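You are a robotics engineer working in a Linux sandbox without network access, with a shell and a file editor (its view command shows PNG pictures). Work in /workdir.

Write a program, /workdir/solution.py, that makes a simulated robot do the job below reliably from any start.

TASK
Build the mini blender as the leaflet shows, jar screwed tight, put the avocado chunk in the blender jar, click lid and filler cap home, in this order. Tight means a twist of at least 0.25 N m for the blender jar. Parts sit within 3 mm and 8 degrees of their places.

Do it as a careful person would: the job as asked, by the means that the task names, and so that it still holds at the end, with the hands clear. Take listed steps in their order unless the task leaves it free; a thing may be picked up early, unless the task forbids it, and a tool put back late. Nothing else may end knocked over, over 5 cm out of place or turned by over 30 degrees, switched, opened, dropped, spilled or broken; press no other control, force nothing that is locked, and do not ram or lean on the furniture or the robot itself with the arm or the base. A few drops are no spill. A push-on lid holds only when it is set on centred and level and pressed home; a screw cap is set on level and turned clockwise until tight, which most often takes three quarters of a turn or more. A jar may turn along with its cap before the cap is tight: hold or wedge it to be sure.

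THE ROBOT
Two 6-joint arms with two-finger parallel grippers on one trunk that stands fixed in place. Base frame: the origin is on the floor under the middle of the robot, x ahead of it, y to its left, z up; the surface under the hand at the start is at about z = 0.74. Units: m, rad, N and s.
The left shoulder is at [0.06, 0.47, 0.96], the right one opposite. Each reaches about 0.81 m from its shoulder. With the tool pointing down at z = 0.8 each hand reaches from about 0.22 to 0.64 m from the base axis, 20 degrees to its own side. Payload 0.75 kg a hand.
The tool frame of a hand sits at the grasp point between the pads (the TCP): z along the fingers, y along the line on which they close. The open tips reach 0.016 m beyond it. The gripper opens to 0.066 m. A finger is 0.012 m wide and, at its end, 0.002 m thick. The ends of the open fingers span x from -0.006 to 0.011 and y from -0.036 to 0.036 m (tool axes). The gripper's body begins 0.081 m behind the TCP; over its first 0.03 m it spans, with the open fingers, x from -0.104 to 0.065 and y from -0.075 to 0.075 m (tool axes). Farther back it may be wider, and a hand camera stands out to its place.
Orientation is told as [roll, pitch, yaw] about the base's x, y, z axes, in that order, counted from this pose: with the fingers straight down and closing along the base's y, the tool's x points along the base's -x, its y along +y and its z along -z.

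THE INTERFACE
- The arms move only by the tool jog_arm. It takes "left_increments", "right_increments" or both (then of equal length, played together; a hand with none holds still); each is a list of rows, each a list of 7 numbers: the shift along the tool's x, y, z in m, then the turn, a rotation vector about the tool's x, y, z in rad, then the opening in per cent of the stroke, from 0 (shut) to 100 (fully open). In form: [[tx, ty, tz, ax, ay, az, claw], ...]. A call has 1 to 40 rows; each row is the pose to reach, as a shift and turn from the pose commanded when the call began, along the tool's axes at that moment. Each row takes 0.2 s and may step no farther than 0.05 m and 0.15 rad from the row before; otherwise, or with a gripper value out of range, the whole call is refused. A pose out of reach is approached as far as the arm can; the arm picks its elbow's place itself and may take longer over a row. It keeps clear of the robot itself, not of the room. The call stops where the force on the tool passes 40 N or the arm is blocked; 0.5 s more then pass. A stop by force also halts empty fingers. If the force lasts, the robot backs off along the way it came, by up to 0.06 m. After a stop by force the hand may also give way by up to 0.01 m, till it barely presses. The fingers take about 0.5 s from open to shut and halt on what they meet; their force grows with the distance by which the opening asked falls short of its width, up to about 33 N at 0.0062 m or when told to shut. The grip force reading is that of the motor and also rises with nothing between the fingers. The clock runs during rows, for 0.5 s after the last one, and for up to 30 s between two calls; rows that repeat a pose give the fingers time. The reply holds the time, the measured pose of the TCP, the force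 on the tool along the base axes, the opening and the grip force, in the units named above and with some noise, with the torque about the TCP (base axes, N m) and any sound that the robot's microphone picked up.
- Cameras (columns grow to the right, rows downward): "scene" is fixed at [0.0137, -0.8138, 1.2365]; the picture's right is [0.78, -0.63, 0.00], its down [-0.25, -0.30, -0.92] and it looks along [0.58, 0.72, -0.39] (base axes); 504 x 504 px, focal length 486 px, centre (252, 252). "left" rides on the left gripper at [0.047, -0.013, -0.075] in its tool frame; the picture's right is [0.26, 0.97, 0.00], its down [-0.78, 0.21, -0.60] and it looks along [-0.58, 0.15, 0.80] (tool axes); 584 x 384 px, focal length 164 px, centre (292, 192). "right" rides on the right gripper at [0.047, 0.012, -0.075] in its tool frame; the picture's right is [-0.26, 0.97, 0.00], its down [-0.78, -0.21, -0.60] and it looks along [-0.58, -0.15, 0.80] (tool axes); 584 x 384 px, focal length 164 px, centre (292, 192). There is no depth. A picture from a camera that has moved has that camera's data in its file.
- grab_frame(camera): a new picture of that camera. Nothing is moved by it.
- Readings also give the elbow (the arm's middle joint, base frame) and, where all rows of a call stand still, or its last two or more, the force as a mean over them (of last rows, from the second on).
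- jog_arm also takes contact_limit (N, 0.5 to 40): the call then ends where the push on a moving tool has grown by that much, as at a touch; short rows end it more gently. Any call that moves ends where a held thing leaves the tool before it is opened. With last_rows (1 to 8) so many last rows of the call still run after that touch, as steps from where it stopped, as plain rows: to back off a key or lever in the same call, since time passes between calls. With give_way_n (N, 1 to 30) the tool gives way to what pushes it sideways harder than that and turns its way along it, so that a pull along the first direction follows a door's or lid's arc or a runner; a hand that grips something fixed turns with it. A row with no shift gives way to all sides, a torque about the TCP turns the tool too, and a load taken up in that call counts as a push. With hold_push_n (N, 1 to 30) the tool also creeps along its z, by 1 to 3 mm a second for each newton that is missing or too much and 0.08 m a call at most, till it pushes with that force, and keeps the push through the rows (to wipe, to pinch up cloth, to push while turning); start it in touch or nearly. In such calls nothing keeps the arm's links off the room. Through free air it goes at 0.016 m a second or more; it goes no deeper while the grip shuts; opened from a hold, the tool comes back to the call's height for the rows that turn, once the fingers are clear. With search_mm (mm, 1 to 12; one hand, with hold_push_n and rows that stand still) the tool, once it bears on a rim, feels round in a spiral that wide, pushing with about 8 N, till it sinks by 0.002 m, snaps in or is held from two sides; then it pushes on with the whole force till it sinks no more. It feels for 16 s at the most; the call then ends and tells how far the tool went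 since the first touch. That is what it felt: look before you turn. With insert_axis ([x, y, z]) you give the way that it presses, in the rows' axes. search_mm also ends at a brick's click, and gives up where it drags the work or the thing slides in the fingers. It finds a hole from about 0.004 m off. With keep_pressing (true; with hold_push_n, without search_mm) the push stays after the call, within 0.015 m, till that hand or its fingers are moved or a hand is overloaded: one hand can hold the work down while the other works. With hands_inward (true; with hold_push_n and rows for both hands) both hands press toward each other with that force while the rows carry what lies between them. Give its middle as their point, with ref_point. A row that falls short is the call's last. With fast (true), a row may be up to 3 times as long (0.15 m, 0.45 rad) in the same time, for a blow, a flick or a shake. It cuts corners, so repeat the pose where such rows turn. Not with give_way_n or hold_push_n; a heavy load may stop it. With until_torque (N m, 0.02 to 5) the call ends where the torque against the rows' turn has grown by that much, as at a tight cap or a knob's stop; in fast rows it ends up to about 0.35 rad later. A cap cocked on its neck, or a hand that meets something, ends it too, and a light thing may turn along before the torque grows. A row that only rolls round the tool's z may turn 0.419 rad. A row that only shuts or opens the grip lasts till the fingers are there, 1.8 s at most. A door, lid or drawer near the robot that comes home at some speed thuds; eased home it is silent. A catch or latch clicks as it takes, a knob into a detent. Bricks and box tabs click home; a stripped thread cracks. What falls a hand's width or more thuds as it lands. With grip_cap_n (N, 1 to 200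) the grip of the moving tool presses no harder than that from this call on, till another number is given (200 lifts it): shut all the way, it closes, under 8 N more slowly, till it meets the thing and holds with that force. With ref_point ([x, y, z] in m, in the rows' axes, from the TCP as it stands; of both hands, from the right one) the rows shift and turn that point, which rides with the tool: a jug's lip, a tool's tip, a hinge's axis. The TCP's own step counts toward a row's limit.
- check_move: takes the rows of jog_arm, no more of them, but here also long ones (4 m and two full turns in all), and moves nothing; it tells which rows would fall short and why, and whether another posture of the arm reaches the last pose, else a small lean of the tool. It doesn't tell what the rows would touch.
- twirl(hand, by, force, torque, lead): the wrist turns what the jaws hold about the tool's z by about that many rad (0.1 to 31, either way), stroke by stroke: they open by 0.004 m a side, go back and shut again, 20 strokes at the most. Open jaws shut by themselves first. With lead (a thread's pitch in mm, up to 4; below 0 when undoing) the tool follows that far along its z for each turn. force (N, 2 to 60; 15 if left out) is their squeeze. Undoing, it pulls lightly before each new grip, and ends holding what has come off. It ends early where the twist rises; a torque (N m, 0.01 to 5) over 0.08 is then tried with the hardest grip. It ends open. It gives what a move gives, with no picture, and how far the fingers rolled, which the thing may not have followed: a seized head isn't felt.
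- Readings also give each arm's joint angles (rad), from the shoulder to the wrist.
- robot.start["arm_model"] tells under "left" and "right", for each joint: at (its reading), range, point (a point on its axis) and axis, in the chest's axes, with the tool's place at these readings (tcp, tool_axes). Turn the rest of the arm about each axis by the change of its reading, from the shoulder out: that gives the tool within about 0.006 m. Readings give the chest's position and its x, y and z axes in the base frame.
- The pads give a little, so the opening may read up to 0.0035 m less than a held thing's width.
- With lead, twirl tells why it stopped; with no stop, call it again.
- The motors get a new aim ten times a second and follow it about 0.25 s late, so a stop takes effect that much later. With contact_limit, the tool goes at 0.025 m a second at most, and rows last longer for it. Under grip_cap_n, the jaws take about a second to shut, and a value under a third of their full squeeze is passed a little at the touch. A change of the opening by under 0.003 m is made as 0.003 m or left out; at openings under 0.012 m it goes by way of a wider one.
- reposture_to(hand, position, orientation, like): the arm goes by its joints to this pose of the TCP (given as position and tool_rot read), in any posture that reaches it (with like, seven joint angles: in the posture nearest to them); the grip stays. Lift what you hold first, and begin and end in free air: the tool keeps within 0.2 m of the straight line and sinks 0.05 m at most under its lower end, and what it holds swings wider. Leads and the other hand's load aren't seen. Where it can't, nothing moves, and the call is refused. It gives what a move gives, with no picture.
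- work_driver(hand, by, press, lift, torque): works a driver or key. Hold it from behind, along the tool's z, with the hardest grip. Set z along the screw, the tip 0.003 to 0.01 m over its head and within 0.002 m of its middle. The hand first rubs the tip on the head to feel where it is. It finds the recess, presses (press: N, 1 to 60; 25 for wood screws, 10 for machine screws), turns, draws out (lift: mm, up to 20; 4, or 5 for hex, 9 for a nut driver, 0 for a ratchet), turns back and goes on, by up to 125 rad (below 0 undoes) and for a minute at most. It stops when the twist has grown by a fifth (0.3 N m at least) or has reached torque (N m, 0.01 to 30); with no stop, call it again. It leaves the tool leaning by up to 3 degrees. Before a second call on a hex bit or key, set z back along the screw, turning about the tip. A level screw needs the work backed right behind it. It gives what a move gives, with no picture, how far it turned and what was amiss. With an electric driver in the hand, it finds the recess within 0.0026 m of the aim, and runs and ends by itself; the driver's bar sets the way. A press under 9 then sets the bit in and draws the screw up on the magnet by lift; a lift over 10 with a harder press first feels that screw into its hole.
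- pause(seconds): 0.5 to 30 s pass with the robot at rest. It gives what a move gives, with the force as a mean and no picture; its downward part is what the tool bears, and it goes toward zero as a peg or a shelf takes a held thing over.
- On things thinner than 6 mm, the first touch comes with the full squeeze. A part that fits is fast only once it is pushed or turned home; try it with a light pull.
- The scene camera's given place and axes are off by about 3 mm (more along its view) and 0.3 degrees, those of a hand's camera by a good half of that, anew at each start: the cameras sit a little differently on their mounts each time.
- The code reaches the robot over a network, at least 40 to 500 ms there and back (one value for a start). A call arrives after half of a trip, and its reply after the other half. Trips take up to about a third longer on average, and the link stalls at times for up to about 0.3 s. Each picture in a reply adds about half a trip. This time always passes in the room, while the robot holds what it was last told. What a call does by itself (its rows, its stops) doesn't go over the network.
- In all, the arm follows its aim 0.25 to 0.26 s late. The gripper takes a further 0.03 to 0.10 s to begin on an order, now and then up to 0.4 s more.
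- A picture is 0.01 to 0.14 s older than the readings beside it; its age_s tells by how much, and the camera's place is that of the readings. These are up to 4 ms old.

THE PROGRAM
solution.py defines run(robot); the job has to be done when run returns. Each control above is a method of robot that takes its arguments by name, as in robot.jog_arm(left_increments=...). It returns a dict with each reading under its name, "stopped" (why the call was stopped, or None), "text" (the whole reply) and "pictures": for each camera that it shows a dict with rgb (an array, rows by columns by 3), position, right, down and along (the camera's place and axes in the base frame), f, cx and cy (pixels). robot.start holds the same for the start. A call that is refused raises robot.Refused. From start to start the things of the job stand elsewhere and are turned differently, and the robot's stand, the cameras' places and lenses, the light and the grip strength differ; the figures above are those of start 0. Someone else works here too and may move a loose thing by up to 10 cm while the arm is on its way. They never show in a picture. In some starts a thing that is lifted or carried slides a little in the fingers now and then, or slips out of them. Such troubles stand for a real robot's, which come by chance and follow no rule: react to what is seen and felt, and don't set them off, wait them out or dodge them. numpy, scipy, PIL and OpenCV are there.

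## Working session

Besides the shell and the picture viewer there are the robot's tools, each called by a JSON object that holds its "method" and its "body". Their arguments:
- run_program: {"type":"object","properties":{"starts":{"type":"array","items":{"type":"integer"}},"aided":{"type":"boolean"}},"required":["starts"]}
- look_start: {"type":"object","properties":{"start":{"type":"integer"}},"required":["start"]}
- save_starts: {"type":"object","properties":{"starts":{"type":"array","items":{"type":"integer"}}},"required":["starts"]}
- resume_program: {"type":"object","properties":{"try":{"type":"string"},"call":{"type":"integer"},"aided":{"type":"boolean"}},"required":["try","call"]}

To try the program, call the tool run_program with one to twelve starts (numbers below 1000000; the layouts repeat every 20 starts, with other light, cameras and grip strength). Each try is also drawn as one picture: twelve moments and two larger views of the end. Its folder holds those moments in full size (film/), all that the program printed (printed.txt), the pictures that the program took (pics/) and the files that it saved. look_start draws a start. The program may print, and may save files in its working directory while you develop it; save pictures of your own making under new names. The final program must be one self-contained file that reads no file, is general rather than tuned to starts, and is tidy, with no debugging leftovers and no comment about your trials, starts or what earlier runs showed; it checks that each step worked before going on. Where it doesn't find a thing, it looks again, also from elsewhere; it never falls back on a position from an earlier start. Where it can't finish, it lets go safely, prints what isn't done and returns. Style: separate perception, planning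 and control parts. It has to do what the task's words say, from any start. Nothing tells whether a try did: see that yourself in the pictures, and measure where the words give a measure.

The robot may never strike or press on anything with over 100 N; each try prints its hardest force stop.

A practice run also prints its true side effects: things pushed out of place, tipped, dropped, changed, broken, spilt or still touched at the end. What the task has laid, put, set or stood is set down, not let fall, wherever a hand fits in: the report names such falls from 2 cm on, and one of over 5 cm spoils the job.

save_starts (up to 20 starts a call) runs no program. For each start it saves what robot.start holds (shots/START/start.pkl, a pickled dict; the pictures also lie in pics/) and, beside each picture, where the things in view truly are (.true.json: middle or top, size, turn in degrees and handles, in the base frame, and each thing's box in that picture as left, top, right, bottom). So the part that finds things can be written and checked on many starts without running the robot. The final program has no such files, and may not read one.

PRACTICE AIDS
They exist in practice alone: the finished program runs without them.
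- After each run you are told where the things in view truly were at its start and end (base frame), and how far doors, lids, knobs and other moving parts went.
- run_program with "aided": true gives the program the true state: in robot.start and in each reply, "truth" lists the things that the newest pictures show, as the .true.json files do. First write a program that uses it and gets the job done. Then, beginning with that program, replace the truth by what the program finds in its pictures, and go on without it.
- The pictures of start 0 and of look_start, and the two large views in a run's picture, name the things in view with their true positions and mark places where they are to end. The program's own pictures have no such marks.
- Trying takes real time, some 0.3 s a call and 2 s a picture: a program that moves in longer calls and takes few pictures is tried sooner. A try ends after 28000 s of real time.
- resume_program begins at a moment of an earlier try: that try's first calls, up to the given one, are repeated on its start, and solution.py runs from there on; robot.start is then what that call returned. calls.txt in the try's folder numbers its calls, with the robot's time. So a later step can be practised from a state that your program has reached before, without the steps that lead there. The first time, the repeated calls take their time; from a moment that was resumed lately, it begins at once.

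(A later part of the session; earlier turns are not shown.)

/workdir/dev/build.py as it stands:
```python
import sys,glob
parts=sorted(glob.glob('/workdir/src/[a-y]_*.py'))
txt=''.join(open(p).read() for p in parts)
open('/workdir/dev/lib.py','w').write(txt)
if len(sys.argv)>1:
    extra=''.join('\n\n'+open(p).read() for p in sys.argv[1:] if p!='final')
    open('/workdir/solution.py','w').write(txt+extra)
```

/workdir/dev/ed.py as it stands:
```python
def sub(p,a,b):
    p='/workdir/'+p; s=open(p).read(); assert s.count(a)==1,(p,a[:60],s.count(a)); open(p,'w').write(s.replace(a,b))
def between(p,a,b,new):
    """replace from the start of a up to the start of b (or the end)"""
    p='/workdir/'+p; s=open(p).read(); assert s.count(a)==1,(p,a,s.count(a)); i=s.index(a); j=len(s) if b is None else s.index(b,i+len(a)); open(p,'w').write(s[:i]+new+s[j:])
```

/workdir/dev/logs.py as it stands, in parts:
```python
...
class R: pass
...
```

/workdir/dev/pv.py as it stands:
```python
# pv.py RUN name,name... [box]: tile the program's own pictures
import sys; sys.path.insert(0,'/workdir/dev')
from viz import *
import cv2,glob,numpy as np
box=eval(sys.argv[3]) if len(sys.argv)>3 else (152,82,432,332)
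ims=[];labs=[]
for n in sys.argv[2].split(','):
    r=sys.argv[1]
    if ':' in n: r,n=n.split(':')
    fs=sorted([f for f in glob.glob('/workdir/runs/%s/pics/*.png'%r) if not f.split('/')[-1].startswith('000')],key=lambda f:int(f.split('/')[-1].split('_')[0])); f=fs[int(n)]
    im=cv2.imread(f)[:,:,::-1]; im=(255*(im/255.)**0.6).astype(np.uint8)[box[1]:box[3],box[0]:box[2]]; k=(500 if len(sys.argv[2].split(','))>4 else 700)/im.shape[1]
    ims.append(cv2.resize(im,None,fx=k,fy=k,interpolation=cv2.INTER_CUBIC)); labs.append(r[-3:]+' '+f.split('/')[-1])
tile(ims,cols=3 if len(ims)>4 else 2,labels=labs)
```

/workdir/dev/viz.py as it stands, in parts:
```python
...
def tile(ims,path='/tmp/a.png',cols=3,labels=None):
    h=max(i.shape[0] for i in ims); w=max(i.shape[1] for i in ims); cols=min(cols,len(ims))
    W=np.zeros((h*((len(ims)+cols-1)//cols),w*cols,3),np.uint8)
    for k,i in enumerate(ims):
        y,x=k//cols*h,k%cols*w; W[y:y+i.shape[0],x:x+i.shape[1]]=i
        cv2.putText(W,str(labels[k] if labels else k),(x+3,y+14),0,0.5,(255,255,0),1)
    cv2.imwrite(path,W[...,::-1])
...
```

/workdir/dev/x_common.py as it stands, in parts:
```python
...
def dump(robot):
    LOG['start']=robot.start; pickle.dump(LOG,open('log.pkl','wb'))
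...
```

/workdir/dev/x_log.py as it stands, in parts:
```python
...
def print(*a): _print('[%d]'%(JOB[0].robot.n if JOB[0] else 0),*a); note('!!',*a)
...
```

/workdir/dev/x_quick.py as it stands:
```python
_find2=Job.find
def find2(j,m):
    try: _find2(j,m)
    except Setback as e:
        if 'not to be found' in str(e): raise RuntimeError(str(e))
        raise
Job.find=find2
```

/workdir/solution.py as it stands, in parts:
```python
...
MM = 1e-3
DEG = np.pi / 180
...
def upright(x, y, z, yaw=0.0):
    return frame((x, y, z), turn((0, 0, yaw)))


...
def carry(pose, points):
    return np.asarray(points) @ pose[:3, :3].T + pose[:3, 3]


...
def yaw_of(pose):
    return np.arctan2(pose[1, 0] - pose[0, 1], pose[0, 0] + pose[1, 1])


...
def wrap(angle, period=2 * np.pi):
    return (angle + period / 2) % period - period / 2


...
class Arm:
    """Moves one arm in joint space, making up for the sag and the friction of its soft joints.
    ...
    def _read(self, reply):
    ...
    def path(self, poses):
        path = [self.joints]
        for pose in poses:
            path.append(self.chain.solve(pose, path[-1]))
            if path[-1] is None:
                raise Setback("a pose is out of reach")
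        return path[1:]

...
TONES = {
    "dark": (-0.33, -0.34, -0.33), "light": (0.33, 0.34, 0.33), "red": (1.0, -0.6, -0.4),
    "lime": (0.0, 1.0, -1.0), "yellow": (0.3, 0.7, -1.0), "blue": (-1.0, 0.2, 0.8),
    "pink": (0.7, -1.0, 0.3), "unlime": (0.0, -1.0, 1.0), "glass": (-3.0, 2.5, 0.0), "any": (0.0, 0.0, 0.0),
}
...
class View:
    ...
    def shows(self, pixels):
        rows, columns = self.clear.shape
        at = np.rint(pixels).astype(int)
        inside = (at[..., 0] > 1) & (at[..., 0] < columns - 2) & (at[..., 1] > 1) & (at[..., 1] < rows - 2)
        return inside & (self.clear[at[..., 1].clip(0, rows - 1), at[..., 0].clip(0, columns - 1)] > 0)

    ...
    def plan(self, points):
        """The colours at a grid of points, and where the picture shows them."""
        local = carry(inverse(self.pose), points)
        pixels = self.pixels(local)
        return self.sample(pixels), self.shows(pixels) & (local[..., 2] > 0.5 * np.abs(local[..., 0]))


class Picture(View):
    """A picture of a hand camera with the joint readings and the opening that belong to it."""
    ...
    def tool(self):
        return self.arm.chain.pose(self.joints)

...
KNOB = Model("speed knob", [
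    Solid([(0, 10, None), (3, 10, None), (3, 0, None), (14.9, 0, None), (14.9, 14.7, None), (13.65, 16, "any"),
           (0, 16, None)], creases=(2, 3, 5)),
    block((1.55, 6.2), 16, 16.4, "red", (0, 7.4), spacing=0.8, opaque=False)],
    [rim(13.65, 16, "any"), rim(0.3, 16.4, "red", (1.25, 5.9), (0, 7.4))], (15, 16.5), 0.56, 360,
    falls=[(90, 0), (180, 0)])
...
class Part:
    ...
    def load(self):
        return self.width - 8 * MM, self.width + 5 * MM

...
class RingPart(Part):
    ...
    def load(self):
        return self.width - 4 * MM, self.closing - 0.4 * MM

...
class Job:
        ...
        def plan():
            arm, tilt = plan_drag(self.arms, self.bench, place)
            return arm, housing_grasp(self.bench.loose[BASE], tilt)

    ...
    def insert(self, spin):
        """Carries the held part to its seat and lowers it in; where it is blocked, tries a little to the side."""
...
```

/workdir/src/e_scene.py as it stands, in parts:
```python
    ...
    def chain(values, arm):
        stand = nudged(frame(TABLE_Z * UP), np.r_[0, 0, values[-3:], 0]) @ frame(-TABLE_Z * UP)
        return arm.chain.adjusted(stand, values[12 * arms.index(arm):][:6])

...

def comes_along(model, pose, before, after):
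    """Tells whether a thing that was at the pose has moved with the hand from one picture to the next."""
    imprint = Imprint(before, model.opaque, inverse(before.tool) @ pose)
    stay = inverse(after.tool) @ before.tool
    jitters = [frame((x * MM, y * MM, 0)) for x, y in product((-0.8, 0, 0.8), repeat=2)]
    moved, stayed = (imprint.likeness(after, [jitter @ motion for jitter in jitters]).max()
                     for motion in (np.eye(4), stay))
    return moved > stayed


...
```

{"method": "run_program", "body": {"starts": [120,121,122,123,124,125,126,127,128,129]}}

```text
start 120: the program ran to its end; ended at 1140 s after 644 calls; force stops 0; side effects: none; picture: runs/057_start120/film.png
truly, at the start (base frame, m): jar collar middle [0.45, 0.147, 0.762], turned -30.0 degrees; spindle plate middle [0.545, 0.252, 0.758], turned -70.0 degrees; sealing ring middle [0.537, 0.145, 0.748], turned -90.0 degrees; drive coupling middle [0.37, 0.137, 0.751], turned -90.0 degrees; speed knob middle [0.456, 0.352, 0.748], turned -93.0 degrees; blunt beater middle [0.516, 0.349, 0.748], turned -112.0 degrees; blender jar middle [0.491, -0.255, 0.799], turned -91.0 degrees; avocado chunk middle [0.357, -0.167, 0.757], turned 114.0 degrees; blender jar top [0.491, -0.27, 0.759], turned 89.0 degrees; jar lid middle [0.396, -0.274, 0.755], turned -91.0 degrees; filler cap middle [0.316, -0.283, 0.754], turned -91.0 degrees; blue drying tray middle [0.455, 0.197, 0.747], turned -90.0 degrees; mini blender base middle [0.495, -0.028, 0.782], turned -90.0 degrees; pink drying tray middle [0.416, -0.224, 0.746], turned -91.0 degrees; yellow t-shirt middle [0.671, 0.233, 0.772], its own corners (two of the hem, then the upper outer ends) [[0.751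, 0.237, 0.741], [0.679, 0.229, 0.741], [0.623, 0.331, 0.741], [0.727, 0.156, 0.741]], the middle of its top edge [0.588, 0.256, 0.746], 21% lying open
truly, at the end (base frame, m): jar collar middle [0.367, -0.011, 0.829], turned -90.0 degrees; spindle plate middle [0.366, -0.011, 0.84], turned -93.0 degrees; sealing ring middle [0.367, -0.011, 0.835], turned -119.0 degrees; speed knob middle [0.288, -0.011, 0.774], turned -91.0 degrees; blunt beater middle [0.366, -0.011, 0.853], turned -144.0 degrees; blender jar middle [0.381, -0.013, 0.893], turned 172.0 degrees; avocado chunk middle [0.366, -0.02, 0.874], turned -124.0 degrees; blender jar top [0.367, -0.011, 0.853], turned -8.0 degrees; jar lid middle [0.367, -0.011, 0.953], turned -60.0 degrees; filler cap middle [0.367, -0.011, 0.968], turned -45.0 degrees; pink drying tray middle [0.416, -0.224, 0.746], turned -91.0 degrees
The job is done.

start 121: the program ran to its end; ended at 1512 s after 738 calls; force stops 0; side effects: none; picture: runs/057_start121/film.png
truly, at the start (base frame, m): jar collar middle [0.4, 0.197, 0.762], turned -30.0 degrees; spindle plate middle [0.495, 0.302, 0.758], turned -70.0 degrees; sealing ring middle [0.487, 0.195, 0.748], turned -90.0 degrees; drive coupling middle [0.32, 0.187, 0.751], turned -90.0 degrees; speed knob middle [0.459, 0.397, 0.748], turned -89.0 degrees; blunt beater middle [0.305, 0.282, 0.752], turned 125.0 degrees; blender jar middle [0.471, -0.231, 0.799], turned -92.0 degrees; avocado chunk middle [0.34, -0.139, 0.757], turned 113.0 degrees; blender jar top [0.47, -0.246, 0.759], turned 88.0 degrees; jar lid middle [0.375, -0.247, 0.755], turned -92.0 degrees; filler cap middle [0.295, -0.254, 0.754], turned -92.0 degrees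; blue drying tray middle [0.405, 0.247, 0.747], turned -90.0 degrees; pink drying tray middle [0.397, -0.198, 0.746], turned -92.0 degrees; mini blender base middle [0.445, 0.022, 0.782], turned -90.0 degrees; yellow t-shirt middle [0.621, 0.283, 0.771], its own corners (two of the hem, then the upper outer ends) [[0.701, 0.287, 0.741], [0.629, 0.279, 0.741], [0.573, 0.381, 0.741], [0.677, 0.206, 0.741]], the middle of its top edge [0.538, 0.306, 0.746], 21% lying open
truly, at the end (base frame, m): jar collar middle [0.364, -0.007, 0.829], turned -89.0 degrees; spindle plate middle [0.363, -0.007, 0.84], turned -93.0 degrees; sealing ring middle [0.364, -0.007, 0.835], turned -115.0 degrees; speed knob middle [0.285, -0.009, 0.774], turned -88.0 degrees; blunt beater middle [0.363, -0.007, 0.853], turned 111.0 degrees; blender jar middle [0.379, -0.009, 0.893], turned 174.0 degrees; avocado chunk middle [0.367, 0.0, 0.874], turned 56.0 degrees; blender jar top [0.364, -0.007, 0.853], turned -6.0 degrees; jar lid middle [0.364, -0.007, 0.953], turned -75.0 degrees; filler cap middle [0.364, -0.007, 0.968], turned -46.0 degrees; blue drying tray middle [0.405, 0.248, 0.747], turned -90.0 degrees; hair towel middle [0.602, -0.461, 0.761], its own corners [[0.678, -0.385, 0.743], [0.61, -0.442, 0.743], [0.463, -0.407, 0.778], [0.566, -0.584, 0.746]], 28% lying open; brush cushion middle [0.483, -0.697, 0.746], turned -5.0 degrees; pink drying tray middle [0.397, -0.198, 0.746], turned -92.0 degrees
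Fit the jar collar: it slipped out of the fingers.
Fit the blender jar: it slid in the fingers.
The job is done.

start 122: the program ran to its end; ended at 1055 s after 618 calls; force stops 0; side effects: none; picture: runs/057_start122/film.png
truly, at the start (base frame, m): jar collar middle [0.4, 0.097, 0.762], turned -30.0 degrees; spindle plate middle [0.495, 0.202, 0.758], turned -70.0 degrees; sealing ring middle [0.487, 0.095, 0.748], turned -90.0 degrees; drive coupling middle [0.32, 0.087, 0.751], turned -90.0 degrees; speed knob middle [0.357, 0.296, 0.748], turned 0.0 degrees; blunt beater middle [0.378, 0.223, 0.753], turned -179.0 degrees; blender jar middle [0.457, -0.323, 0.799], turned -96.0 degrees; avocado chunk middle [0.332, -0.224, 0.757], turned 109.0 degrees; blender jar top [0.455, -0.338, 0.759], turned 84.0 degrees; jar lid middle [0.36, -0.334, 0.755], turned -96.0 degrees; filler cap middle [0.28, -0.336, 0.754], turned -96.0 degrees; mini blender base middle [0.445, -0.078, 0.782], turned -90.0 degrees; pink drying tray middle [0.385, -0.286, 0.746], turned -96.0 degrees; blue drying tray middle [0.405, 0.147, 0.747], turned -90.0 degrees; yellow t-shirt middle [0.621, 0.183, 0.771], its own corners (two of the hem, then the upper outer ends) [[0.701, 0.187, 0.741], [0.629, 0.179, 0.741], [0.573, 0.281, 0.741], [0.677, 0.106, 0.741]], the middle of its top edge [0.538, 0.206, 0.746], 21% lying open
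truly, at the end (base frame, m): jar collar middle [0.361, -0.037, 0.829], turned -93.0 degrees; spindle plate middle [0.361, -0.038, 0.84], turned -109.0 degrees; sealing ring middle [0.361, -0.038, 0.835], turned -113.0 degrees; speed knob middle [0.282, -0.035, 0.774], turned -93.0 degrees; blunt beater middle [0.361, -0.038, 0.853], turned 159.0 degrees; blender jar middle [0.375, -0.032, 0.893], turned -160.0 degrees; avocado chunk middle [0.353, -0.041, 0.874], turned 90.0 degrees; blender jar top [0.361, -0.037, 0.853], turned 20.0 degrees; jar lid middle [0.361, -0.037, 0.953], turned -69.0 degrees; filler cap middle [0.361, -0.037, 0.968], turned -69.0 degrees; pink drying tray middle [0.385, -0.286, 0.746], turned -96.0 degrees; hair towel middle [0.602, -0.561, 0.761], its own corners [[0.678, -0.485, 0.743], [0.61, -0.542, 0.743], [0.463, -0.507, 0.778], [0.566, -0.684, 0.746]], 28% lying open
The job is done.

start 123: the program ran to its end; ended at 988 s after 654 calls; force stops 0; side effects: none; picture: runs/057_start123/film.png
truly, at the start (base frame, m): jar collar middle [0.45, 0.297, 0.762], turned -30.0 degrees; spindle plate middle [0.545, 0.402, 0.758], turned -70.0 degrees; sealing ring middle [0.537, 0.295, 0.748], turned -90.0 degrees; drive coupling middle [0.37, 0.287, 0.751], turned -90.0 degrees; speed knob middle [0.466, 0.494, 0.748], turned -156.0 degrees; blunt beater middle [0.406, 0.424, 0.753], turned 103.0 degrees; blender jar middle [0.5, -0.137, 0.799], turned -90.0 degrees; avocado chunk middle [0.365, -0.051, 0.757], turned 115.0 degrees; blender jar top [0.5, -0.152, 0.759], turned 90.0 degrees; jar lid middle [0.405, -0.157, 0.755], turned -90.0 degrees; filler cap middle [0.324, -0.167, 0.754], turned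 -90.0 degrees; pink drying tray middle [0.425, -0.107, 0.746], turned -90.0 degrees; mini blender base middle [0.495, 0.122, 0.782], turned -90.0 degrees; blue drying tray middle [0.455, 0.347, 0.747], turned -90.0 degrees; yellow t-shirt middle [0.671, 0.383, 0.771], its own corners (two of the hem, then the upper outer ends) [[0.751, 0.387, 0.741], [0.679, 0.379, 0.741], [0.623, 0.481, 0.741], [0.727, 0.306, 0.741]], the middle of its top edge [0.588, 0.406, 0.746], 21% lying open
truly, at the end (base frame, m): jar collar middle [0.366, 0.077, 0.829], turned -90.0 degrees; spindle plate middle [0.366, 0.077, 0.84], turned -121.0 degrees; sealing ring middle [0.366, 0.077, 0.835], turned -123.0 degrees; speed knob middle [0.288, 0.078, 0.774], turned -106.0 degrees; blunt beater middle [0.366, 0.077, 0.853], turned 105.0 degrees; blender jar middle [0.381, 0.076, 0.893], turned 173.0 degrees; avocado chunk middle [0.355, 0.075, 0.873], turned 115.0 degrees; blender jar top [0.366, 0.077, 0.853], turned -7.0 degrees; jar lid middle [0.366, 0.077, 0.953], turned -106.0 degrees; filler cap middle [0.366, 0.077, 0.968], turned -45.0 degrees; blue drying tray middle [0.455, 0.347, 0.747], turned -90.0 degrees; brush cushion middle [0.533, -0.597, 0.746], turned -5.0 degrees
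The job is done.

start 124: the program ran to its end; ended at 1049 s after 631 calls; force stops 0; side effects: none; picture: runs/057_start124/film.png
truly, at the start (base frame, m): jar collar middle [0.4, 0.147, 0.762], turned -30.0 degrees; spindle plate middle [0.495, 0.252, 0.758], turned -70.0 degrees; sealing ring middle [0.487, 0.145, 0.748], turned -90.0 degrees; drive coupling middle [0.32, 0.137, 0.751], turned -90.0 degrees; speed knob middle [0.406, 0.264, 0.753], turned -17.0 degrees; blunt beater middle [0.322, 0.199, 0.752], turned -174.0 degrees; blender jar middle [0.448, -0.262, 0.799], turned -92.0 degrees; avocado chunk middle [0.317, -0.17, 0.757], turned 113.0 degrees; blender jar top [0.447, -0.277, 0.759], turned 88.0 degrees; jar lid middle [0.352, -0.278, 0.755], turned -92.0 degrees; filler cap middle [0.272, -0.285, 0.754], turned -92.0 degrees; pink drying tray middle [0.374, -0.229, 0.746], turned -92.0 degrees; mini blender base middle [0.445, -0.028, 0.782], turned -90.0 degrees; blue drying tray middle [0.405, 0.197, 0.747], turned -90.0 degrees; yellow t-shirt middle [0.621, 0.233, 0.771], its own corners (two of the hem, then the upper outer ends) [[0.701, 0.237, 0.741], [0.629, 0.229, 0.741], [0.573, 0.331, 0.741], [0.677, 0.156, 0.741]], the middle of its top edge [0.538, 0.256, 0.746], 21% lying open; hair towel middle [0.602, -0.511, 0.761], its own corners [[0.678, -0.435, 0.743], [0.61, -0.492, 0.743], [0.463, -0.457, 0.778], [0.566, -0.634, 0.746]], 28% lying open
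truly, at the end (base frame, m): jar collar middle [0.366, -0.017, 0.829], turned -91.0 degrees; spindle plate middle [0.366, -0.017, 0.84], turned -101.0 degrees; sealing ring middle [0.367, -0.017, 0.835], turned -107.0 degrees; speed knob middle [0.287, -0.016, 0.774], turned -91.0 degrees; blunt beater middle [0.366, -0.017, 0.853], turned -177.0 degrees; blender jar middle [0.381, -0.016, 0.893], turned -174.0 degrees; avocado chunk middle [0.36, -0.023, 0.874], turned 65.0 degrees; blender jar top [0.366, -0.017, 0.853], turned 6.0 degrees; jar lid middle [0.366, -0.017, 0.953], turned -64.0 degrees; filler cap middle [0.366, -0.017, 0.968], turned -63.0 degrees; pink drying tray middle [0.374, -0.229, 0.746], turned -92.0 degrees; hair towel middle [0.602, -0.511, 0.761], its own corners [[0.678, -0.435, 0.743], [0.61, -0.492, 0.743], [0.463, -0.457, 0.778], [0.566, -0.634, 0.746]], 28% lying open; blue drying tray middle [0.405, 0.197, 0.747], turned -90.0 degrees
The job is done.

start 125: the program ran to its end; ended at 1034 s after 674 calls; force stops 0; side effects: none; picture: runs/057_start125/film.png
truly, at the start (base frame, m): jar collar middle [0.4, 0.247, 0.762], turned -30.0 degrees; spindle plate middle [0.495, 0.352, 0.758], turned -70.0 degrees; sealing ring middle [0.487, 0.245, 0.748], turned -90.0 degrees; drive coupling middle [0.32, 0.237, 0.751], turned -90.0 degrees; speed knob middle [0.342, 0.376, 0.752], turned 171.0 degrees; blunt beater middle [0.471, 0.443, 0.748], turned 91.0 degrees; blender jar middle [0.475, -0.165, 0.799], turned -92.0 degrees; avocado chunk middle [0.344, -0.074, 0.757], turned 113.0 degrees; blender jar top [0.474, -0.18, 0.759], turned 88.0 degrees; jar lid middle [0.379, -0.181, 0.755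], turned -92.0 degrees; filler cap middle [0.299, -0.188, 0.754], turned -92.0 degrees; pink drying tray middle [0.401, -0.132, 0.746], turned -92.0 degrees; mini blender base middle [0.445, 0.072, 0.782], turned -90.0 degrees; blue drying tray middle [0.405, 0.297, 0.747], turned -90.0 degrees
truly, at the end (base frame, m): jar collar middle [0.37, 0.061, 0.829], turned -89.0 degrees; spindle plate middle [0.37, 0.061, 0.84], turned -109.0 degrees; sealing ring middle [0.37, 0.06, 0.835], turned -121.0 degrees; speed knob middle [0.291, 0.059, 0.774], turned -90.0 degrees; blunt beater middle [0.37, 0.061, 0.853], turned 45.0 degrees; blender jar middle [0.384, 0.055, 0.893], turned 156.0 degrees; avocado chunk middle [0.368, 0.051, 0.874], turned 65.0 degrees; blender jar top [0.37, 0.061, 0.853], turned -24.0 degrees; jar lid middle [0.37, 0.061, 0.953], turned -105.0 degrees; filler cap middle [0.37, 0.061, 0.968], turned -45.0 degrees; blue drying tray middle [0.406, 0.298, 0.747], turned -90.0 degrees; brush cushion middle [0.483, -0.647, 0.746], turned -5.0 degrees; hair towel middle [0.602, -0.411, 0.761], its own corners [[0.678, -0.335, 0.743], [0.61, -0.392, 0.743], [0.463, -0.357, 0.778], [0.566, -0.534, 0.746]], 28% lying open; yellow t-shirt middle [0.621, 0.333, 0.771], its own corners (two of the hem, then the upper outer ends) [[0.701, 0.337, 0.741], [0.629, 0.329, 0.741], [0.573, 0.431, 0.741], [0.677, 0.256, 0.741]], the middle of its top edge [0.538, 0.357, 0.746], 21% lying open
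Fit the blender jar: it slid in the fingers.
The job is done.

start 126: the program ran to its end; ended at 1053 s after 608 calls; force stops 0; side effects: none; picture: runs/057_start126/film.png
truly, at the start (base frame, m): jar collar middle [0.4, 0.297, 0.762], turned -30.0 degrees; spindle plate middle [0.495, 0.402, 0.758], turned -70.0 degrees; sealing ring middle [0.487, 0.295, 0.748], turned -90.0 degrees; drive coupling middle [0.32, 0.287, 0.751], turned -90.0 degrees; speed knob middle [0.298, 0.377, 0.752], turned -98.0 degrees; blunt beater middle [0.281, 0.502, 0.748], turned -153.0 degrees; blender jar middle [0.455, -0.11, 0.799], turned -93.0 degrees; avocado chunk middle [0.325, -0.016, 0.757], turned 112.0 degrees; blender jar top [0.454, -0.124, 0.759], turned 87.0 degrees; jar lid middle [0.359, -0.125, 0.755], turned -93.0 degrees; filler cap middle [0.279, -0.13, 0.754], turned -93.0 degrees; blue drying tray middle [0.405, 0.347, 0.747], turned -90.0 degrees; pink drying tray middle [0.381, -0.076, 0.746], turned -93.0 degrees; mini blender base middle [0.445, 0.122, 0.782], turned -90.0 degrees; yellow t-shirt middle [0.621, 0.383, 0.771], its own corners (two of the hem, then the upper outer ends) [[0.701, 0.387, 0.741], [0.629, 0.379, 0.741], [0.573, 0.481, 0.741], [0.677, 0.306, 0.741]], the middle of its top edge [0.538, 0.406, 0.746], 21% lying open
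truly, at the end (base frame, m): jar collar middle [0.359, 0.108, 0.829], turned -92.0 degrees; spindle plate middle [0.359, 0.108, 0.84], turned -121.0 degrees; speed knob middle [0.28, 0.11, 0.774], turned -91.0 degrees; blunt beater middle [0.359, 0.108, 0.853], turned 24.0 degrees; blender jar middle [0.373, 0.105, 0.893], turned 170.0 degrees; avocado chunk middle [0.346, 0.106, 0.872], turned 110.0 degrees; blender jar top [0.359, 0.108, 0.853], turned -10.0 degrees; jar lid middle [0.359, 0.108, 0.953], turned -79.0 degrees; filler cap middle [0.359, 0.108, 0.968], turned -81.0 degrees; blue drying tray middle [0.405, 0.347, 0.747], turned -90.0 degrees; brush cushion middle [0.483, -0.597, 0.746], turned -5.0 degrees; yellow t-shirt middle [0.621, 0.383, 0.772], its own corners (two of the hem, then the upper outer ends) [[0.701, 0.387, 0.741], [0.629, 0.379, 0.741], [0.573, 0.481, 0.741], [0.677, 0.306, 0.741]], the middle of its top edge [0.538, 0.406, 0.746], 21% lying open; hair towel middle [0.602, -0.361, 0.761], its own corners [[0.678, -0.285, 0.743], [0.61, -0.342, 0.743], [0.463, -0.307, 0.778], [0.566, -0.484, 0.746]], 28% lying open
The job is done.

start 127: the program ran to its end; ended at 1069 s after 619 calls; force stops 0; side effects: none; picture: runs/057_start127/film.png
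truly, at the start (base frame, m): jar collar middle [0.4, 0.097, 0.762], turned -30.0 degrees; spindle plate middle [0.495, 0.202, 0.758], turned -70.0 degrees; sealing ring middle [0.487, 0.095, 0.748], turned -90.0 degrees; drive coupling middle [0.32, 0.087, 0.751], turned -90.0 degrees; speed knob middle [0.334, 0.243, 0.752], turned -11.0 degrees; blunt beater middle [0.27, 0.292, 0.748], turned 162.0 degrees; blender jar middle [0.482, -0.32, 0.799], turned -82.0 degrees; avocado chunk middle [0.336, -0.254, 0.757], turned 123.0 degrees; blender jar top [0.484, -0.335, 0.759], turned 98.0 degrees; jar lid middle [0.391, -0.354, 0.755], turned -82.0 degrees; filler cap middle [0.313, -0.375, 0.754], turned -82.0 degrees; blue drying tray middle [0.405, 0.147, 0.747], turned -90.0 degrees; mini blender base middle [0.445, -0.078, 0.782], turned -90.0 degrees; pink drying tray middle [0.403, -0.301, 0.746], turned -82.0 degrees; hair towel middle [0.602, -0.561, 0.761], its own corners [[0.678, -0.485, 0.743], [0.61, -0.542, 0.743], [0.463, -0.507, 0.778], [0.566, -0.684, 0.746]], 28% lying open
truly, at the end (base frame, m): jar collar middle [0.364, -0.041, 0.829], turned -94.0 degrees; spindle plate middle [0.365, -0.041, 0.84], turned -109.0 degrees; sealing ring middle [0.364, -0.041, 0.835], turned -112.0 degrees; speed knob middle [0.286, -0.036, 0.774], turned -95.0 degrees; blunt beater middle [0.365, -0.041, 0.853], turned 84.0 degrees; blender jar middle [0.377, -0.033, 0.893], turned -148.0 degrees; avocado chunk middle [0.355, -0.043, 0.874], turned 82.0 degrees; blender jar top [0.364, -0.041, 0.853], turned 32.0 degrees; jar lid middle [0.364, -0.041, 0.953], turned -41.0 degrees; filler cap middle [0.364, -0.041, 0.968], turned -41.0 degrees; pink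 drying tray middle [0.403, -0.301, 0.746], turned -82.0 degrees; hair towel middle [0.602, -0.561, 0.761], its own corners [[0.678, -0.485, 0.743], [0.61, -0.542, 0.743], [0.463, -0.507, 0.778], [0.566, -0.684, 0.746]], 28% lying open
The job is done.

start 128: the program ran to its end; ended at 1274 s after 698 calls; force stops 0; side effects: none; picture: runs/057_start128/film.png
truly, at the start (base frame, m): jar collar middle [0.4, 0.097, 0.762], turned -30.0 degrees; spindle plate middle [0.495, 0.202, 0.758], turned -70.0 degrees; sealing ring middle [0.487, 0.095, 0.748], turned -90.0 degrees; drive coupling middle [0.32, 0.087, 0.751], turned -90.0 degrees; speed knob middle [0.425, 0.277, 0.748], turned -78.0 degrees; blunt beater middle [0.296, 0.298, 0.748], turned 85.0 degrees; blender jar middle [0.48, -0.333, 0.799], turned -90.0 degrees; avocado chunk middle [0.345, -0.247, 0.757], turned 115.0 degrees; blender jar top [0.48, -0.348, 0.759], turned 90.0 degrees; jar lid middle [0.385, -0.353, 0.755], turned -90.0 degrees; filler cap middle [0.305, -0.363, 0.754], turned -90.0 degrees; blue drying tray middle [0.405, 0.147, 0.747], turned -90.0 degrees; mini blender base middle [0.445, -0.078, 0.782], turned -90.0 degrees; pink drying tray middle [0.405, -0.303, 0.746], turned -90.0 degrees
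truly, at the end (base frame, m): jar collar middle [0.363, -0.042, 0.829], turned -91.0 degrees; spindle plate middle [0.363, -0.041, 0.84], turned -109.0 degrees; sealing ring middle [0.364, -0.042, 0.835], turned -120.0 degrees; speed knob middle [0.284, -0.04, 0.774], turned -91.0 degrees; blunt beater middle [0.363, -0.041, 0.853], turned 6.0 degrees; blender jar middle [0.375, -0.033, 0.893], turned -145.0 degrees; avocado chunk middle [0.352, -0.034, 0.871], turned -135.0 degrees; blender jar top [0.363, -0.042, 0.853], turned 35.0 degrees; jar lid middle [0.363, -0.042, 0.953], turned -62.0 degrees; filler cap middle [0.363, -0.042, 0.968], turned -61.0 degrees; pink drying tray middle [0.405, -0.303, 0.746], turned -90.0 degrees; hair towel middle [0.602, -0.561, 0.761], its own corners [[0.678, -0.485, 0.743], [0.61, -0.542, 0.743], [0.463, -0.507, 0.778], [0.566, -0.684, 0.746]], 28% lying open
The job is done.

start 129: the program ran to its end; ended at 980 s after 635 calls; force stops 0; side effects: none; picture: runs/057_start129/film.png
truly, at the start (base frame, m): jar collar middle [0.4, 0.197, 0.762], turned -30.0 degrees; spindle plate middle [0.495, 0.302, 0.758], turned -70.0 degrees; sealing ring middle [0.487, 0.195, 0.748], turned -90.0 degrees; drive coupling middle [0.32, 0.187, 0.751], turned -90.0 degrees; speed knob middle [0.288, 0.293, 0.752], turned -84.0 degrees; blunt beater middle [0.362, 0.386, 0.748], turned 93.0 degrees; blender jar middle [0.457, -0.214, 0.799], turned -84.0 degrees; avocado chunk middle [0.314, -0.141, 0.757], turned 121.0 degrees; blender jar top [0.458, -0.229, 0.759], turned 96.0 degrees; jar lid middle [0.364, -0.243, 0.755], turned -84.0 degrees; filler cap middle [0.286, -0.261, 0.754], turned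 -84.0 degrees; blue drying tray middle [0.405, 0.247, 0.747], turned -90.0 degrees; mini blender base middle [0.445, 0.022, 0.782], turned -90.0 degrees; pink drying tray middle [0.379, -0.191, 0.746], turned -84.0 degrees; yellow t-shirt middle [0.621, 0.283, 0.771], its own corners (two of the hem, then the upper outer ends) [[0.701, 0.287, 0.741], [0.629, 0.279, 0.741], [0.573, 0.381, 0.741], [0.677, 0.206, 0.741]], the middle of its top edge [0.538, 0.306, 0.746], 21% lying open
truly, at the end (base frame, m): jar collar middle [0.379, 0.001, 0.829], turned -89.0 degrees; spindle plate middle [0.379, 0.001, 0.84], turned -99.0 degrees; sealing ring middle [0.378, 0.001, 0.835], turned -120.0 degrees; speed knob middle [0.299, 0.001, 0.774], turned -91.0 degrees; blunt beater middle [0.379, 0.001, 0.853], turned 105.0 degrees; blender jar middle [0.393, -0.001, 0.893], turned 173.0 degrees; avocado chunk middle [0.384, 0.009, 0.874], turned 82.0 degrees; blender jar top [0.379, 0.001, 0.853], turned -7.0 degrees; jar lid middle [0.379, 0.001, 0.953], turned -69.0 degrees; filler cap middle [0.379, 0.001, 0.968], turned -24.0 degrees; blue drying tray middle [0.405, 0.248, 0.747], turned -90.0 degrees; hair towel middle [0.602, -0.461, 0.761], its own corners [[0.678, -0.385, 0.743], [0.61, -0.442, 0.743], [0.463, -0.407, 0.778], [0.566, -0.584, 0.746]], 28% lying open; brush cushion middle [0.483, -0.697, 0.746], turned -5.0 degrees; pink drying tray middle [0.379, -0.191, 0.746], turned -84.0 degrees
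The job is done.
```

```bash
cd /workdir; cmp solution.py backup/final_c.py && echo same; for s in 123 126; do ls runs/057_start$s/pics/*.png | sed 's/.*\///; s/.png//; s/_left/L/; s/_right/R/' | grep -v "^000" | cat -n | awk '{printf "%d:%s ",$1-1,$2}' | cut -c130-560; echo; done; python3 dev/pv.py 057_start123 23,24,25,26,27,28 "(190,80,410,280)"
```

```text
same
091L 18:095L 19:106L 20:113L 21:124L 22:148L 23:152L 24:164L 25:172L 26:181L 27:183L 28:193L 29:215L 30:219L 31:233L 32:240L 33:251L 34:256L 35:260L 36:272L 37:279L 38:292L 39:299L 40:302L 41:312L 42:319L 43:330L 44:337L 45:341L 46:344L 47:346L 48:350L 49:352L 50:354L 51:356L 52:360L 53:371L 54:377L 55:387L 56:411L 57:415R 58:418R 59:433R 60:435R 61:441R 62:454R 63:461R 64:466L 65:540L 66:545L 67:557L 68:564L 69:582L 70:587R 71

086L 18:091L 19:103L 20:110L 21:120L 22:146L 23:150L 24:162L 25:169L 26:179L 27:201L 28:205L 29:219L 30:225L 31:238L 32:243L 33:247L 34:260L 35:267L 36:282L 37:288L 38:291L 39:300L 40:306L 41:318L 42:324L 43:329L 44:340L 45:347L 46:357L 47:380L 48:384R 49:388R 50:402R 51:404R 52:410R 53:423R 54:429R 55:435L 56:508L 57:514L 58:526L 59:531L 60:551L 61:555L 62:566L 63:573L 64:582L 65:605L 66:609L 67:618L 68:624L 69:633L 70:657L 
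```

View /tmp/a.png

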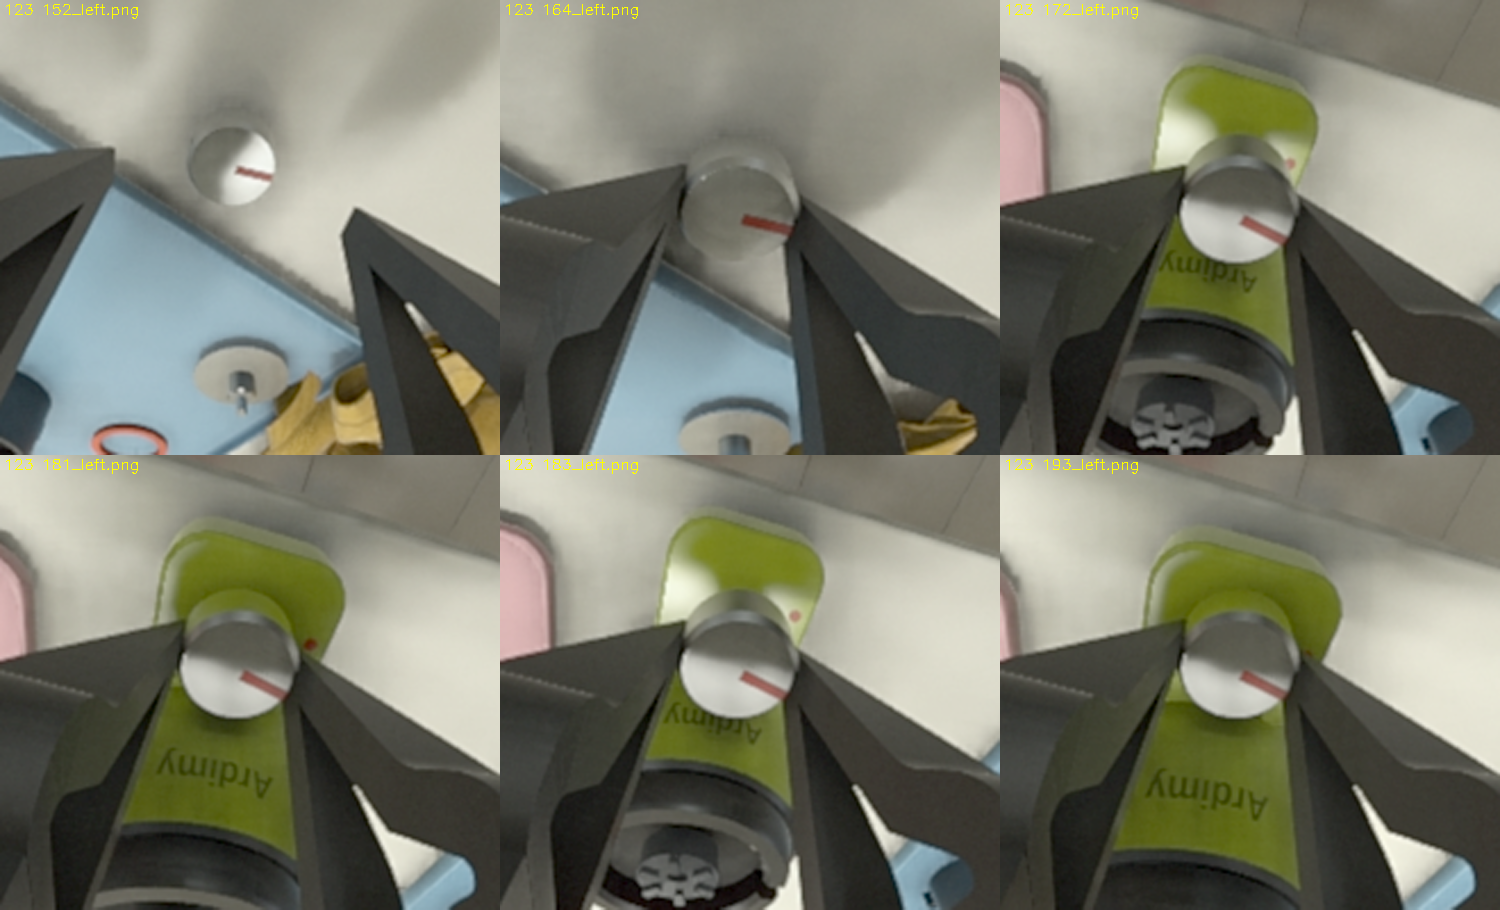

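```bash
cd /workdir && python3 dev/pv.py 057_start126 41,47,48,55 "(222,110,382,250)"; python3 - <<'E'
import cv2
im=cv2.imread('/tmp/a.png'); cv2.imwrite('/tmp/a.png',cv2.resize(im,None,fx=0.6,fy=0.6,interpolation=cv2.INTER_AREA))
E
```

```text
(no output)
```

View /tmp/a.png

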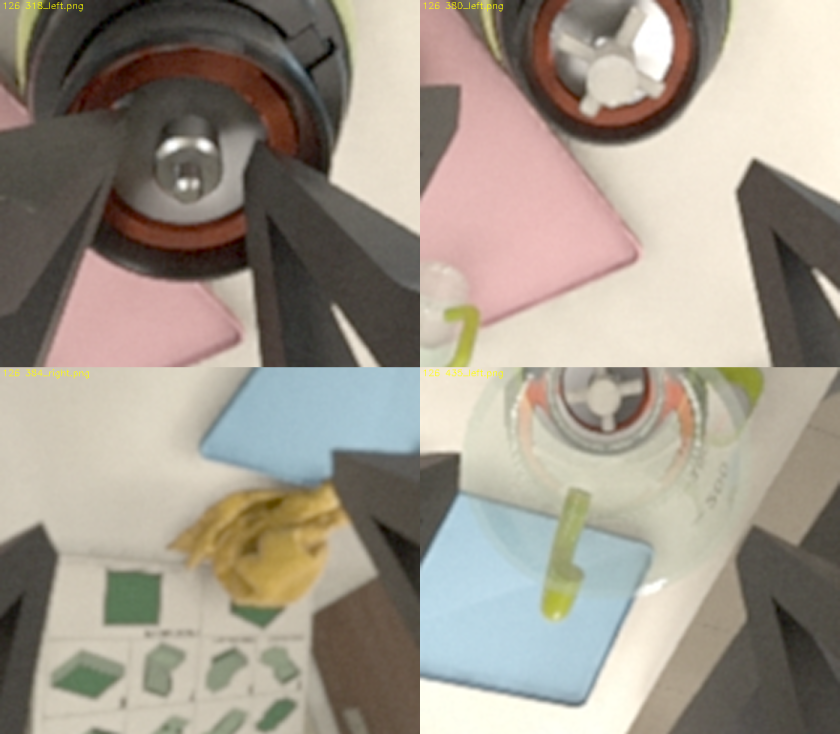

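```bash
cd /workdir && python3 - <<'E'
import sys; sys.path.insert(0,'dev')
from ed import *
sub('src/e_scene.py','''def comes_along(model, pose, before, after):''','''def mark_turn(pose, picture):
    """By how much the knob at that pose has to turn about its axis to match its red mark, if that shows."""
    steps = np.arange(-15, 15.1, 0.5) * MM
    grid = np.dstack(np.meshgrid(steps, steps))
    colours, shown = picture.plan(carry(pose, np.dstack([grid, np.full(shown_shape, KNOB.height)])))
    return 0.0


def comes_along(model, pose, before, after):''')
between('src/e_scene.py','def mark_turn','def comes_along','''def mark_turn(pose, picture):
    """By how much the knob at that pose has to turn about its axis to match its red mark, if that shows."""
    steps = np.arange(-15, 15.1, 0.5) * MM
    top = np.array([(x, y, KNOB.height) for x, y in product(steps, steps) if np.hypot(x, y) < 15 * MM])
    colours, shown = picture.plan(carry(pose, top))
    redness = shown * (colours @ TONES["red"])
    mark = top[redness > max(redness.max() / 2, 12), :2]
    if len(mark) < 40:
        return 0.0
    spreads, directions = np.linalg.eigh(np.cov(mark.T))
    x, y = directions[:, 1] * np.sign(directions[:, 1] @ mark.mean(0))
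    return np.arctan2(-x, y) if spreads[1] > 4 * spreads[0] else 0.0


''')
E
python3 dev/build.py dev/x_log.py dev/x_quick.py; cp backup/final_c.py solution.py; cd dev; cat > f31.py <<'E'
from f19 import *
rows=[]
for d in sorted(glob.glob('/workdir/runs/0[45]*_start*')):
    run=d.split('/')[-1]
    try: L=pickle.load(open(d+'/log.pkl','rb'))
    except Exception: continue
    ks=[k for k,e in enumerate(L['pics']) if e['hold'] and e['hold'][0]=='speed knob' and 'speed knob' in e['truth'] and e['truth']['speed knob']['tilt']<25]
    if not ks: continue
    L['pics']=[L['pics'][k] for k in ks]; pickle.dump(L,open('/tmp/l.pkl','wb'))
    r=R(); r.start=L['start']; A={h:Arm(r,h) for h in('left','right')}
    for k,e in zip(ks,L['pics']):
        a=copy.copy(A[e['side']]); s=e['arm']; a.chain=copy.copy(a.chain); a.chain.__dict__.update(s['chain']); a.mount=s['mount']; a._read(s['reply']); p=Picture(e['data'],a)
        pose=p.tool@e['hold'][1]; true=wrap((e['truth']['speed knob']['yaw']+90)*DEG-yaw_of(pose))/DEG
        got=[(mark_turn(pose@upright(0,0,0,-o*DEG),p)/DEG) for o in (0,20,-35)]
        rows.append((run,k,true,got[0],got[1]-20,got[2]+35))
a=np.array([r[2:] for r in rows]); print(len(a),'no reading',(a[:,1]==0).sum()); ok=a[:,1]!=0
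print('believed error  ',np.percentile(a[:,0],[0,5,50,95,100]))
for c in (1,2,3): print('after correction',np.percentile((a[:,0]-a[:,c])[ok],[0,5,50,95,100]))
print([(r[0],r[1],round(r[2],1),round(r[3],1)) for r in rows if abs(r[2])>4.5 or abs(r[2]-r[3])>4.5][:14])
E
timeout 500 python3 f31.py | sed 's/np.float64//g'
```

```text
131 no reading 4
believed error   [-4.8 -2.7 -0.7  1.2  4.1]
after correction [-5.  -3.4 -0.   3.3  4.2]
after correction [-4.1 -3.4 -0.1  2.8  3.9]
after correction [-4.2 -3.4 -0.   2.7  4.1]
[('048_start72', 26, (-1.8), (2.8)), ('054_start84', 41, (-4.8), (0.2))]
```

```bash
cd /workdir/dev; cat >> f31.py <<'E'
d=[(b[3]-a_[3])-(b[2]-a_[2]) for a_,b in zip(rows,rows[1:]) if a_[0]==b[0] and b[1]==a_[1]+1 and a_[3] and b[3]]
print('differential',len(d),np.percentile(d,[0,5,50,95,100])); print([r[:2] for r in rows if r[3]==0])
# 123: same grasp geometry as the logged start 83
L,pics=load('056_start83'); k=[k for k,e in enumerate(L['pics']) if e['hold'] and e['hold'][0]=='speed knob'][0]; p=pics[k]; pose=p.tool@L['pics'][k]['hold'][1]
for n in (164,172,181,193):
    d=dict(L['pics'][k]['data']); d['rgb']=cv2.imread('/workdir/runs/057_start123/pics/%d_left.png'%n)[:,:,::-1].copy(); print(n,'%.1f'%(mark_turn(pose,Picture(d,p.arm))/DEG),end='; ')
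E
timeout 500 python3 f31.py | tail -3
```

```text
differential 65 [-2.7 -1.5 -0.1  1.8  2.9]
[('041_start46', 25), ('041_start46', 26), ('050_start106', 25), ('050_start106', 26)]
164 8.2; 172 0.0; 181 -7.0; 193 -7.0; 
```

```bash
cd /workdir/dev; cat > f32.py <<'E'
from f19 import *
ims=[];labs=[]
def show(pose,p,lab):
    steps=np.arange(-18,18.1,0.25)*MM; g=np.dstack([*np.meshgrid(steps,steps),np.full((len(steps),)*2,KNOB.height)]); c,s=p.plan(carry(pose,g)); r=c@TONES['red']
    im=(255*(c/255)**0.6*(0.5+0.5*s[...,None])).astype(np.uint8); ims.append(cv2.resize(im,(260,260))); labs.append('%s max%.0f'%(lab,(r*s).max()))
for run,ks in (('041_start46',(25,26)),('050_start106',(25,26))):
    L,pics=load(run)
    for k in ks: show(pics[k].tool@L['pics'][k]['hold'][1],pics[k],run[-3:]+' %d'%k)
L,pics=load('056_start83'); k=[k for k,e in enumerate(L['pics']) if e['hold'] and e['hold'][0]=='speed knob'][0]; p=pics[k]; pose=p.tool@L['pics'][k]['hold'][1]
for n in (164,172):
    d=dict(L['pics'][k]['data']); d['rgb']=cv2.imread('/workdir/runs/057_start123/pics/%d_left.png'%n)[:,:,::-1].copy(); show(pose,Picture(d,p.arm),'123 %d'%n)
tile(ims,cols=6,labels=labs)
E
timeout 300 python3 f32.py
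```

```text
(no output)
```

View /tmp/a.png

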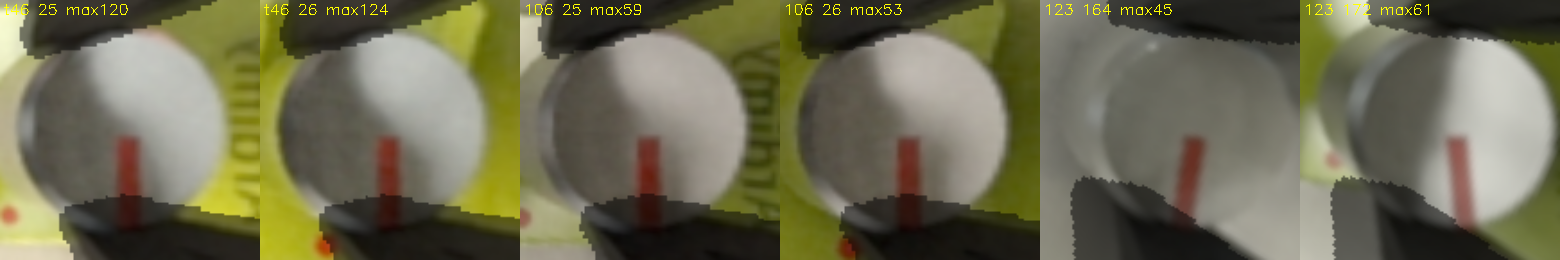

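```bash
cd /workdir && python3 - <<'E'
import sys; sys.path.insert(0,'dev')
from ed import *
between('src/e_scene.py','def mark_turn','def comes_along','''def mark_turn(pose, picture):
    """By how much the knob at that pose has to turn about its axis to match its red mark, if that shows."""
    x, y = np.meshgrid(*[np.arange(-15, 15.1, 0.5) * MM] * 2)
    top = np.dstack([x, y, np.full_like(x, KNOB.height)])
    redness = picture.plan(carry(pose, top))[0] @ TONES["red"]
    _, patches = cv2.connectedComponents(np.uint8(redness > max(np.percentile(redness, 98.5) / 2, 10)))
    mark = top[patches == np.bincount(patches.ravel(), patches.ravel() > 0).argmax(), :2]
    if len(mark) < 40:
        return 0.0
    spreads, directions = np.linalg.eigh(np.cov(mark.T))
    across, along = directions[:, 1] * np.sign(directions[:, 1] @ mark.mean(0))
    return np.arctan2(-across, along) if spreads[1] > 4 * spreads[0] else 0.0


''')
E
python3 dev/build.py dev/x_log.py dev/x_quick.py; cp backup/final_c.py solution.py; cd dev; timeout 500 python3 f31.py | sed 's/np.float64//g'
```

```text
131 no reading 3
believed error   [-4.8 -2.7 -0.7  1.2  4.1]
after correction [-13.6  -1.8   0.2   1.9   2.4]
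after correction [-2.6 -1.5  0.1  1.7 19. ]
after correction [-206.    -1.7   -0.     1.6    2.4]
[('041_start46', 26, (-1.0), (12.6)), ('054_start84', 41, (-4.8), (-4.6))]
differential 64 [-2.5 -1.5 -0.1  1.   1.8]
[('041_start46', 25), ('047_start71', 57), ('056_start87', 24)]
164 9.3; 172 -6.1; 181 -6.2; 193 -5.9; 
```

```bash
cd /workdir && python3 - <<'E'
import sys; sys.path.insert(0,'dev')
from ed import *
sub('src/e_scene.py','''    redness = picture.plan(carry(pose, top))[0] @ TONES["red"]
    _, patches = cv2.connectedComponents(np.uint8(redness > max(np.percentile(redness, 98.5) / 2, 10)))
''','''    redness = picture.plan(carry(pose, top))[0] @ TONES["red"] * (np.hypot(x, y) < 12.8 * MM)
    _, patches = cv2.connectedComponents(np.uint8(redness > max(0.6 * np.percentile(redness, 99), 10)))
''')
sub('src/e_scene.py','np.arange(-15, 15.1, 0.5) * MM] * 2','np.arange(-13, 13.1, 0.4) * MM] * 2')
E
python3 dev/build.py dev/x_log.py dev/x_quick.py; cp backup/final_c.py solution.py; cd dev; timeout 500 python3 f31.py | sed 's/np.float64//g'
```

```text
131 no reading 3
believed error   [-4.8 -2.7 -0.7  1.2  4.1]
after correction [-2.7 -1.4 -0.1  1.2  2.3]
after correction [-2.4 -1.4 -0.1  1.3  1.6]
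after correction [-2.2 -1.3 -0.   1.3  1.8]
[('054_start84', 41, (-4.8), (-4.4))]
differential 64 [-1.7 -1.5 -0.2  1.1  1.7]
[('042_start50', 25), ('043_start51', 32), ('048_start79', 59)]
164 9.6; 172 -5.7; 181 -6.4; 193 -6.5; 
```

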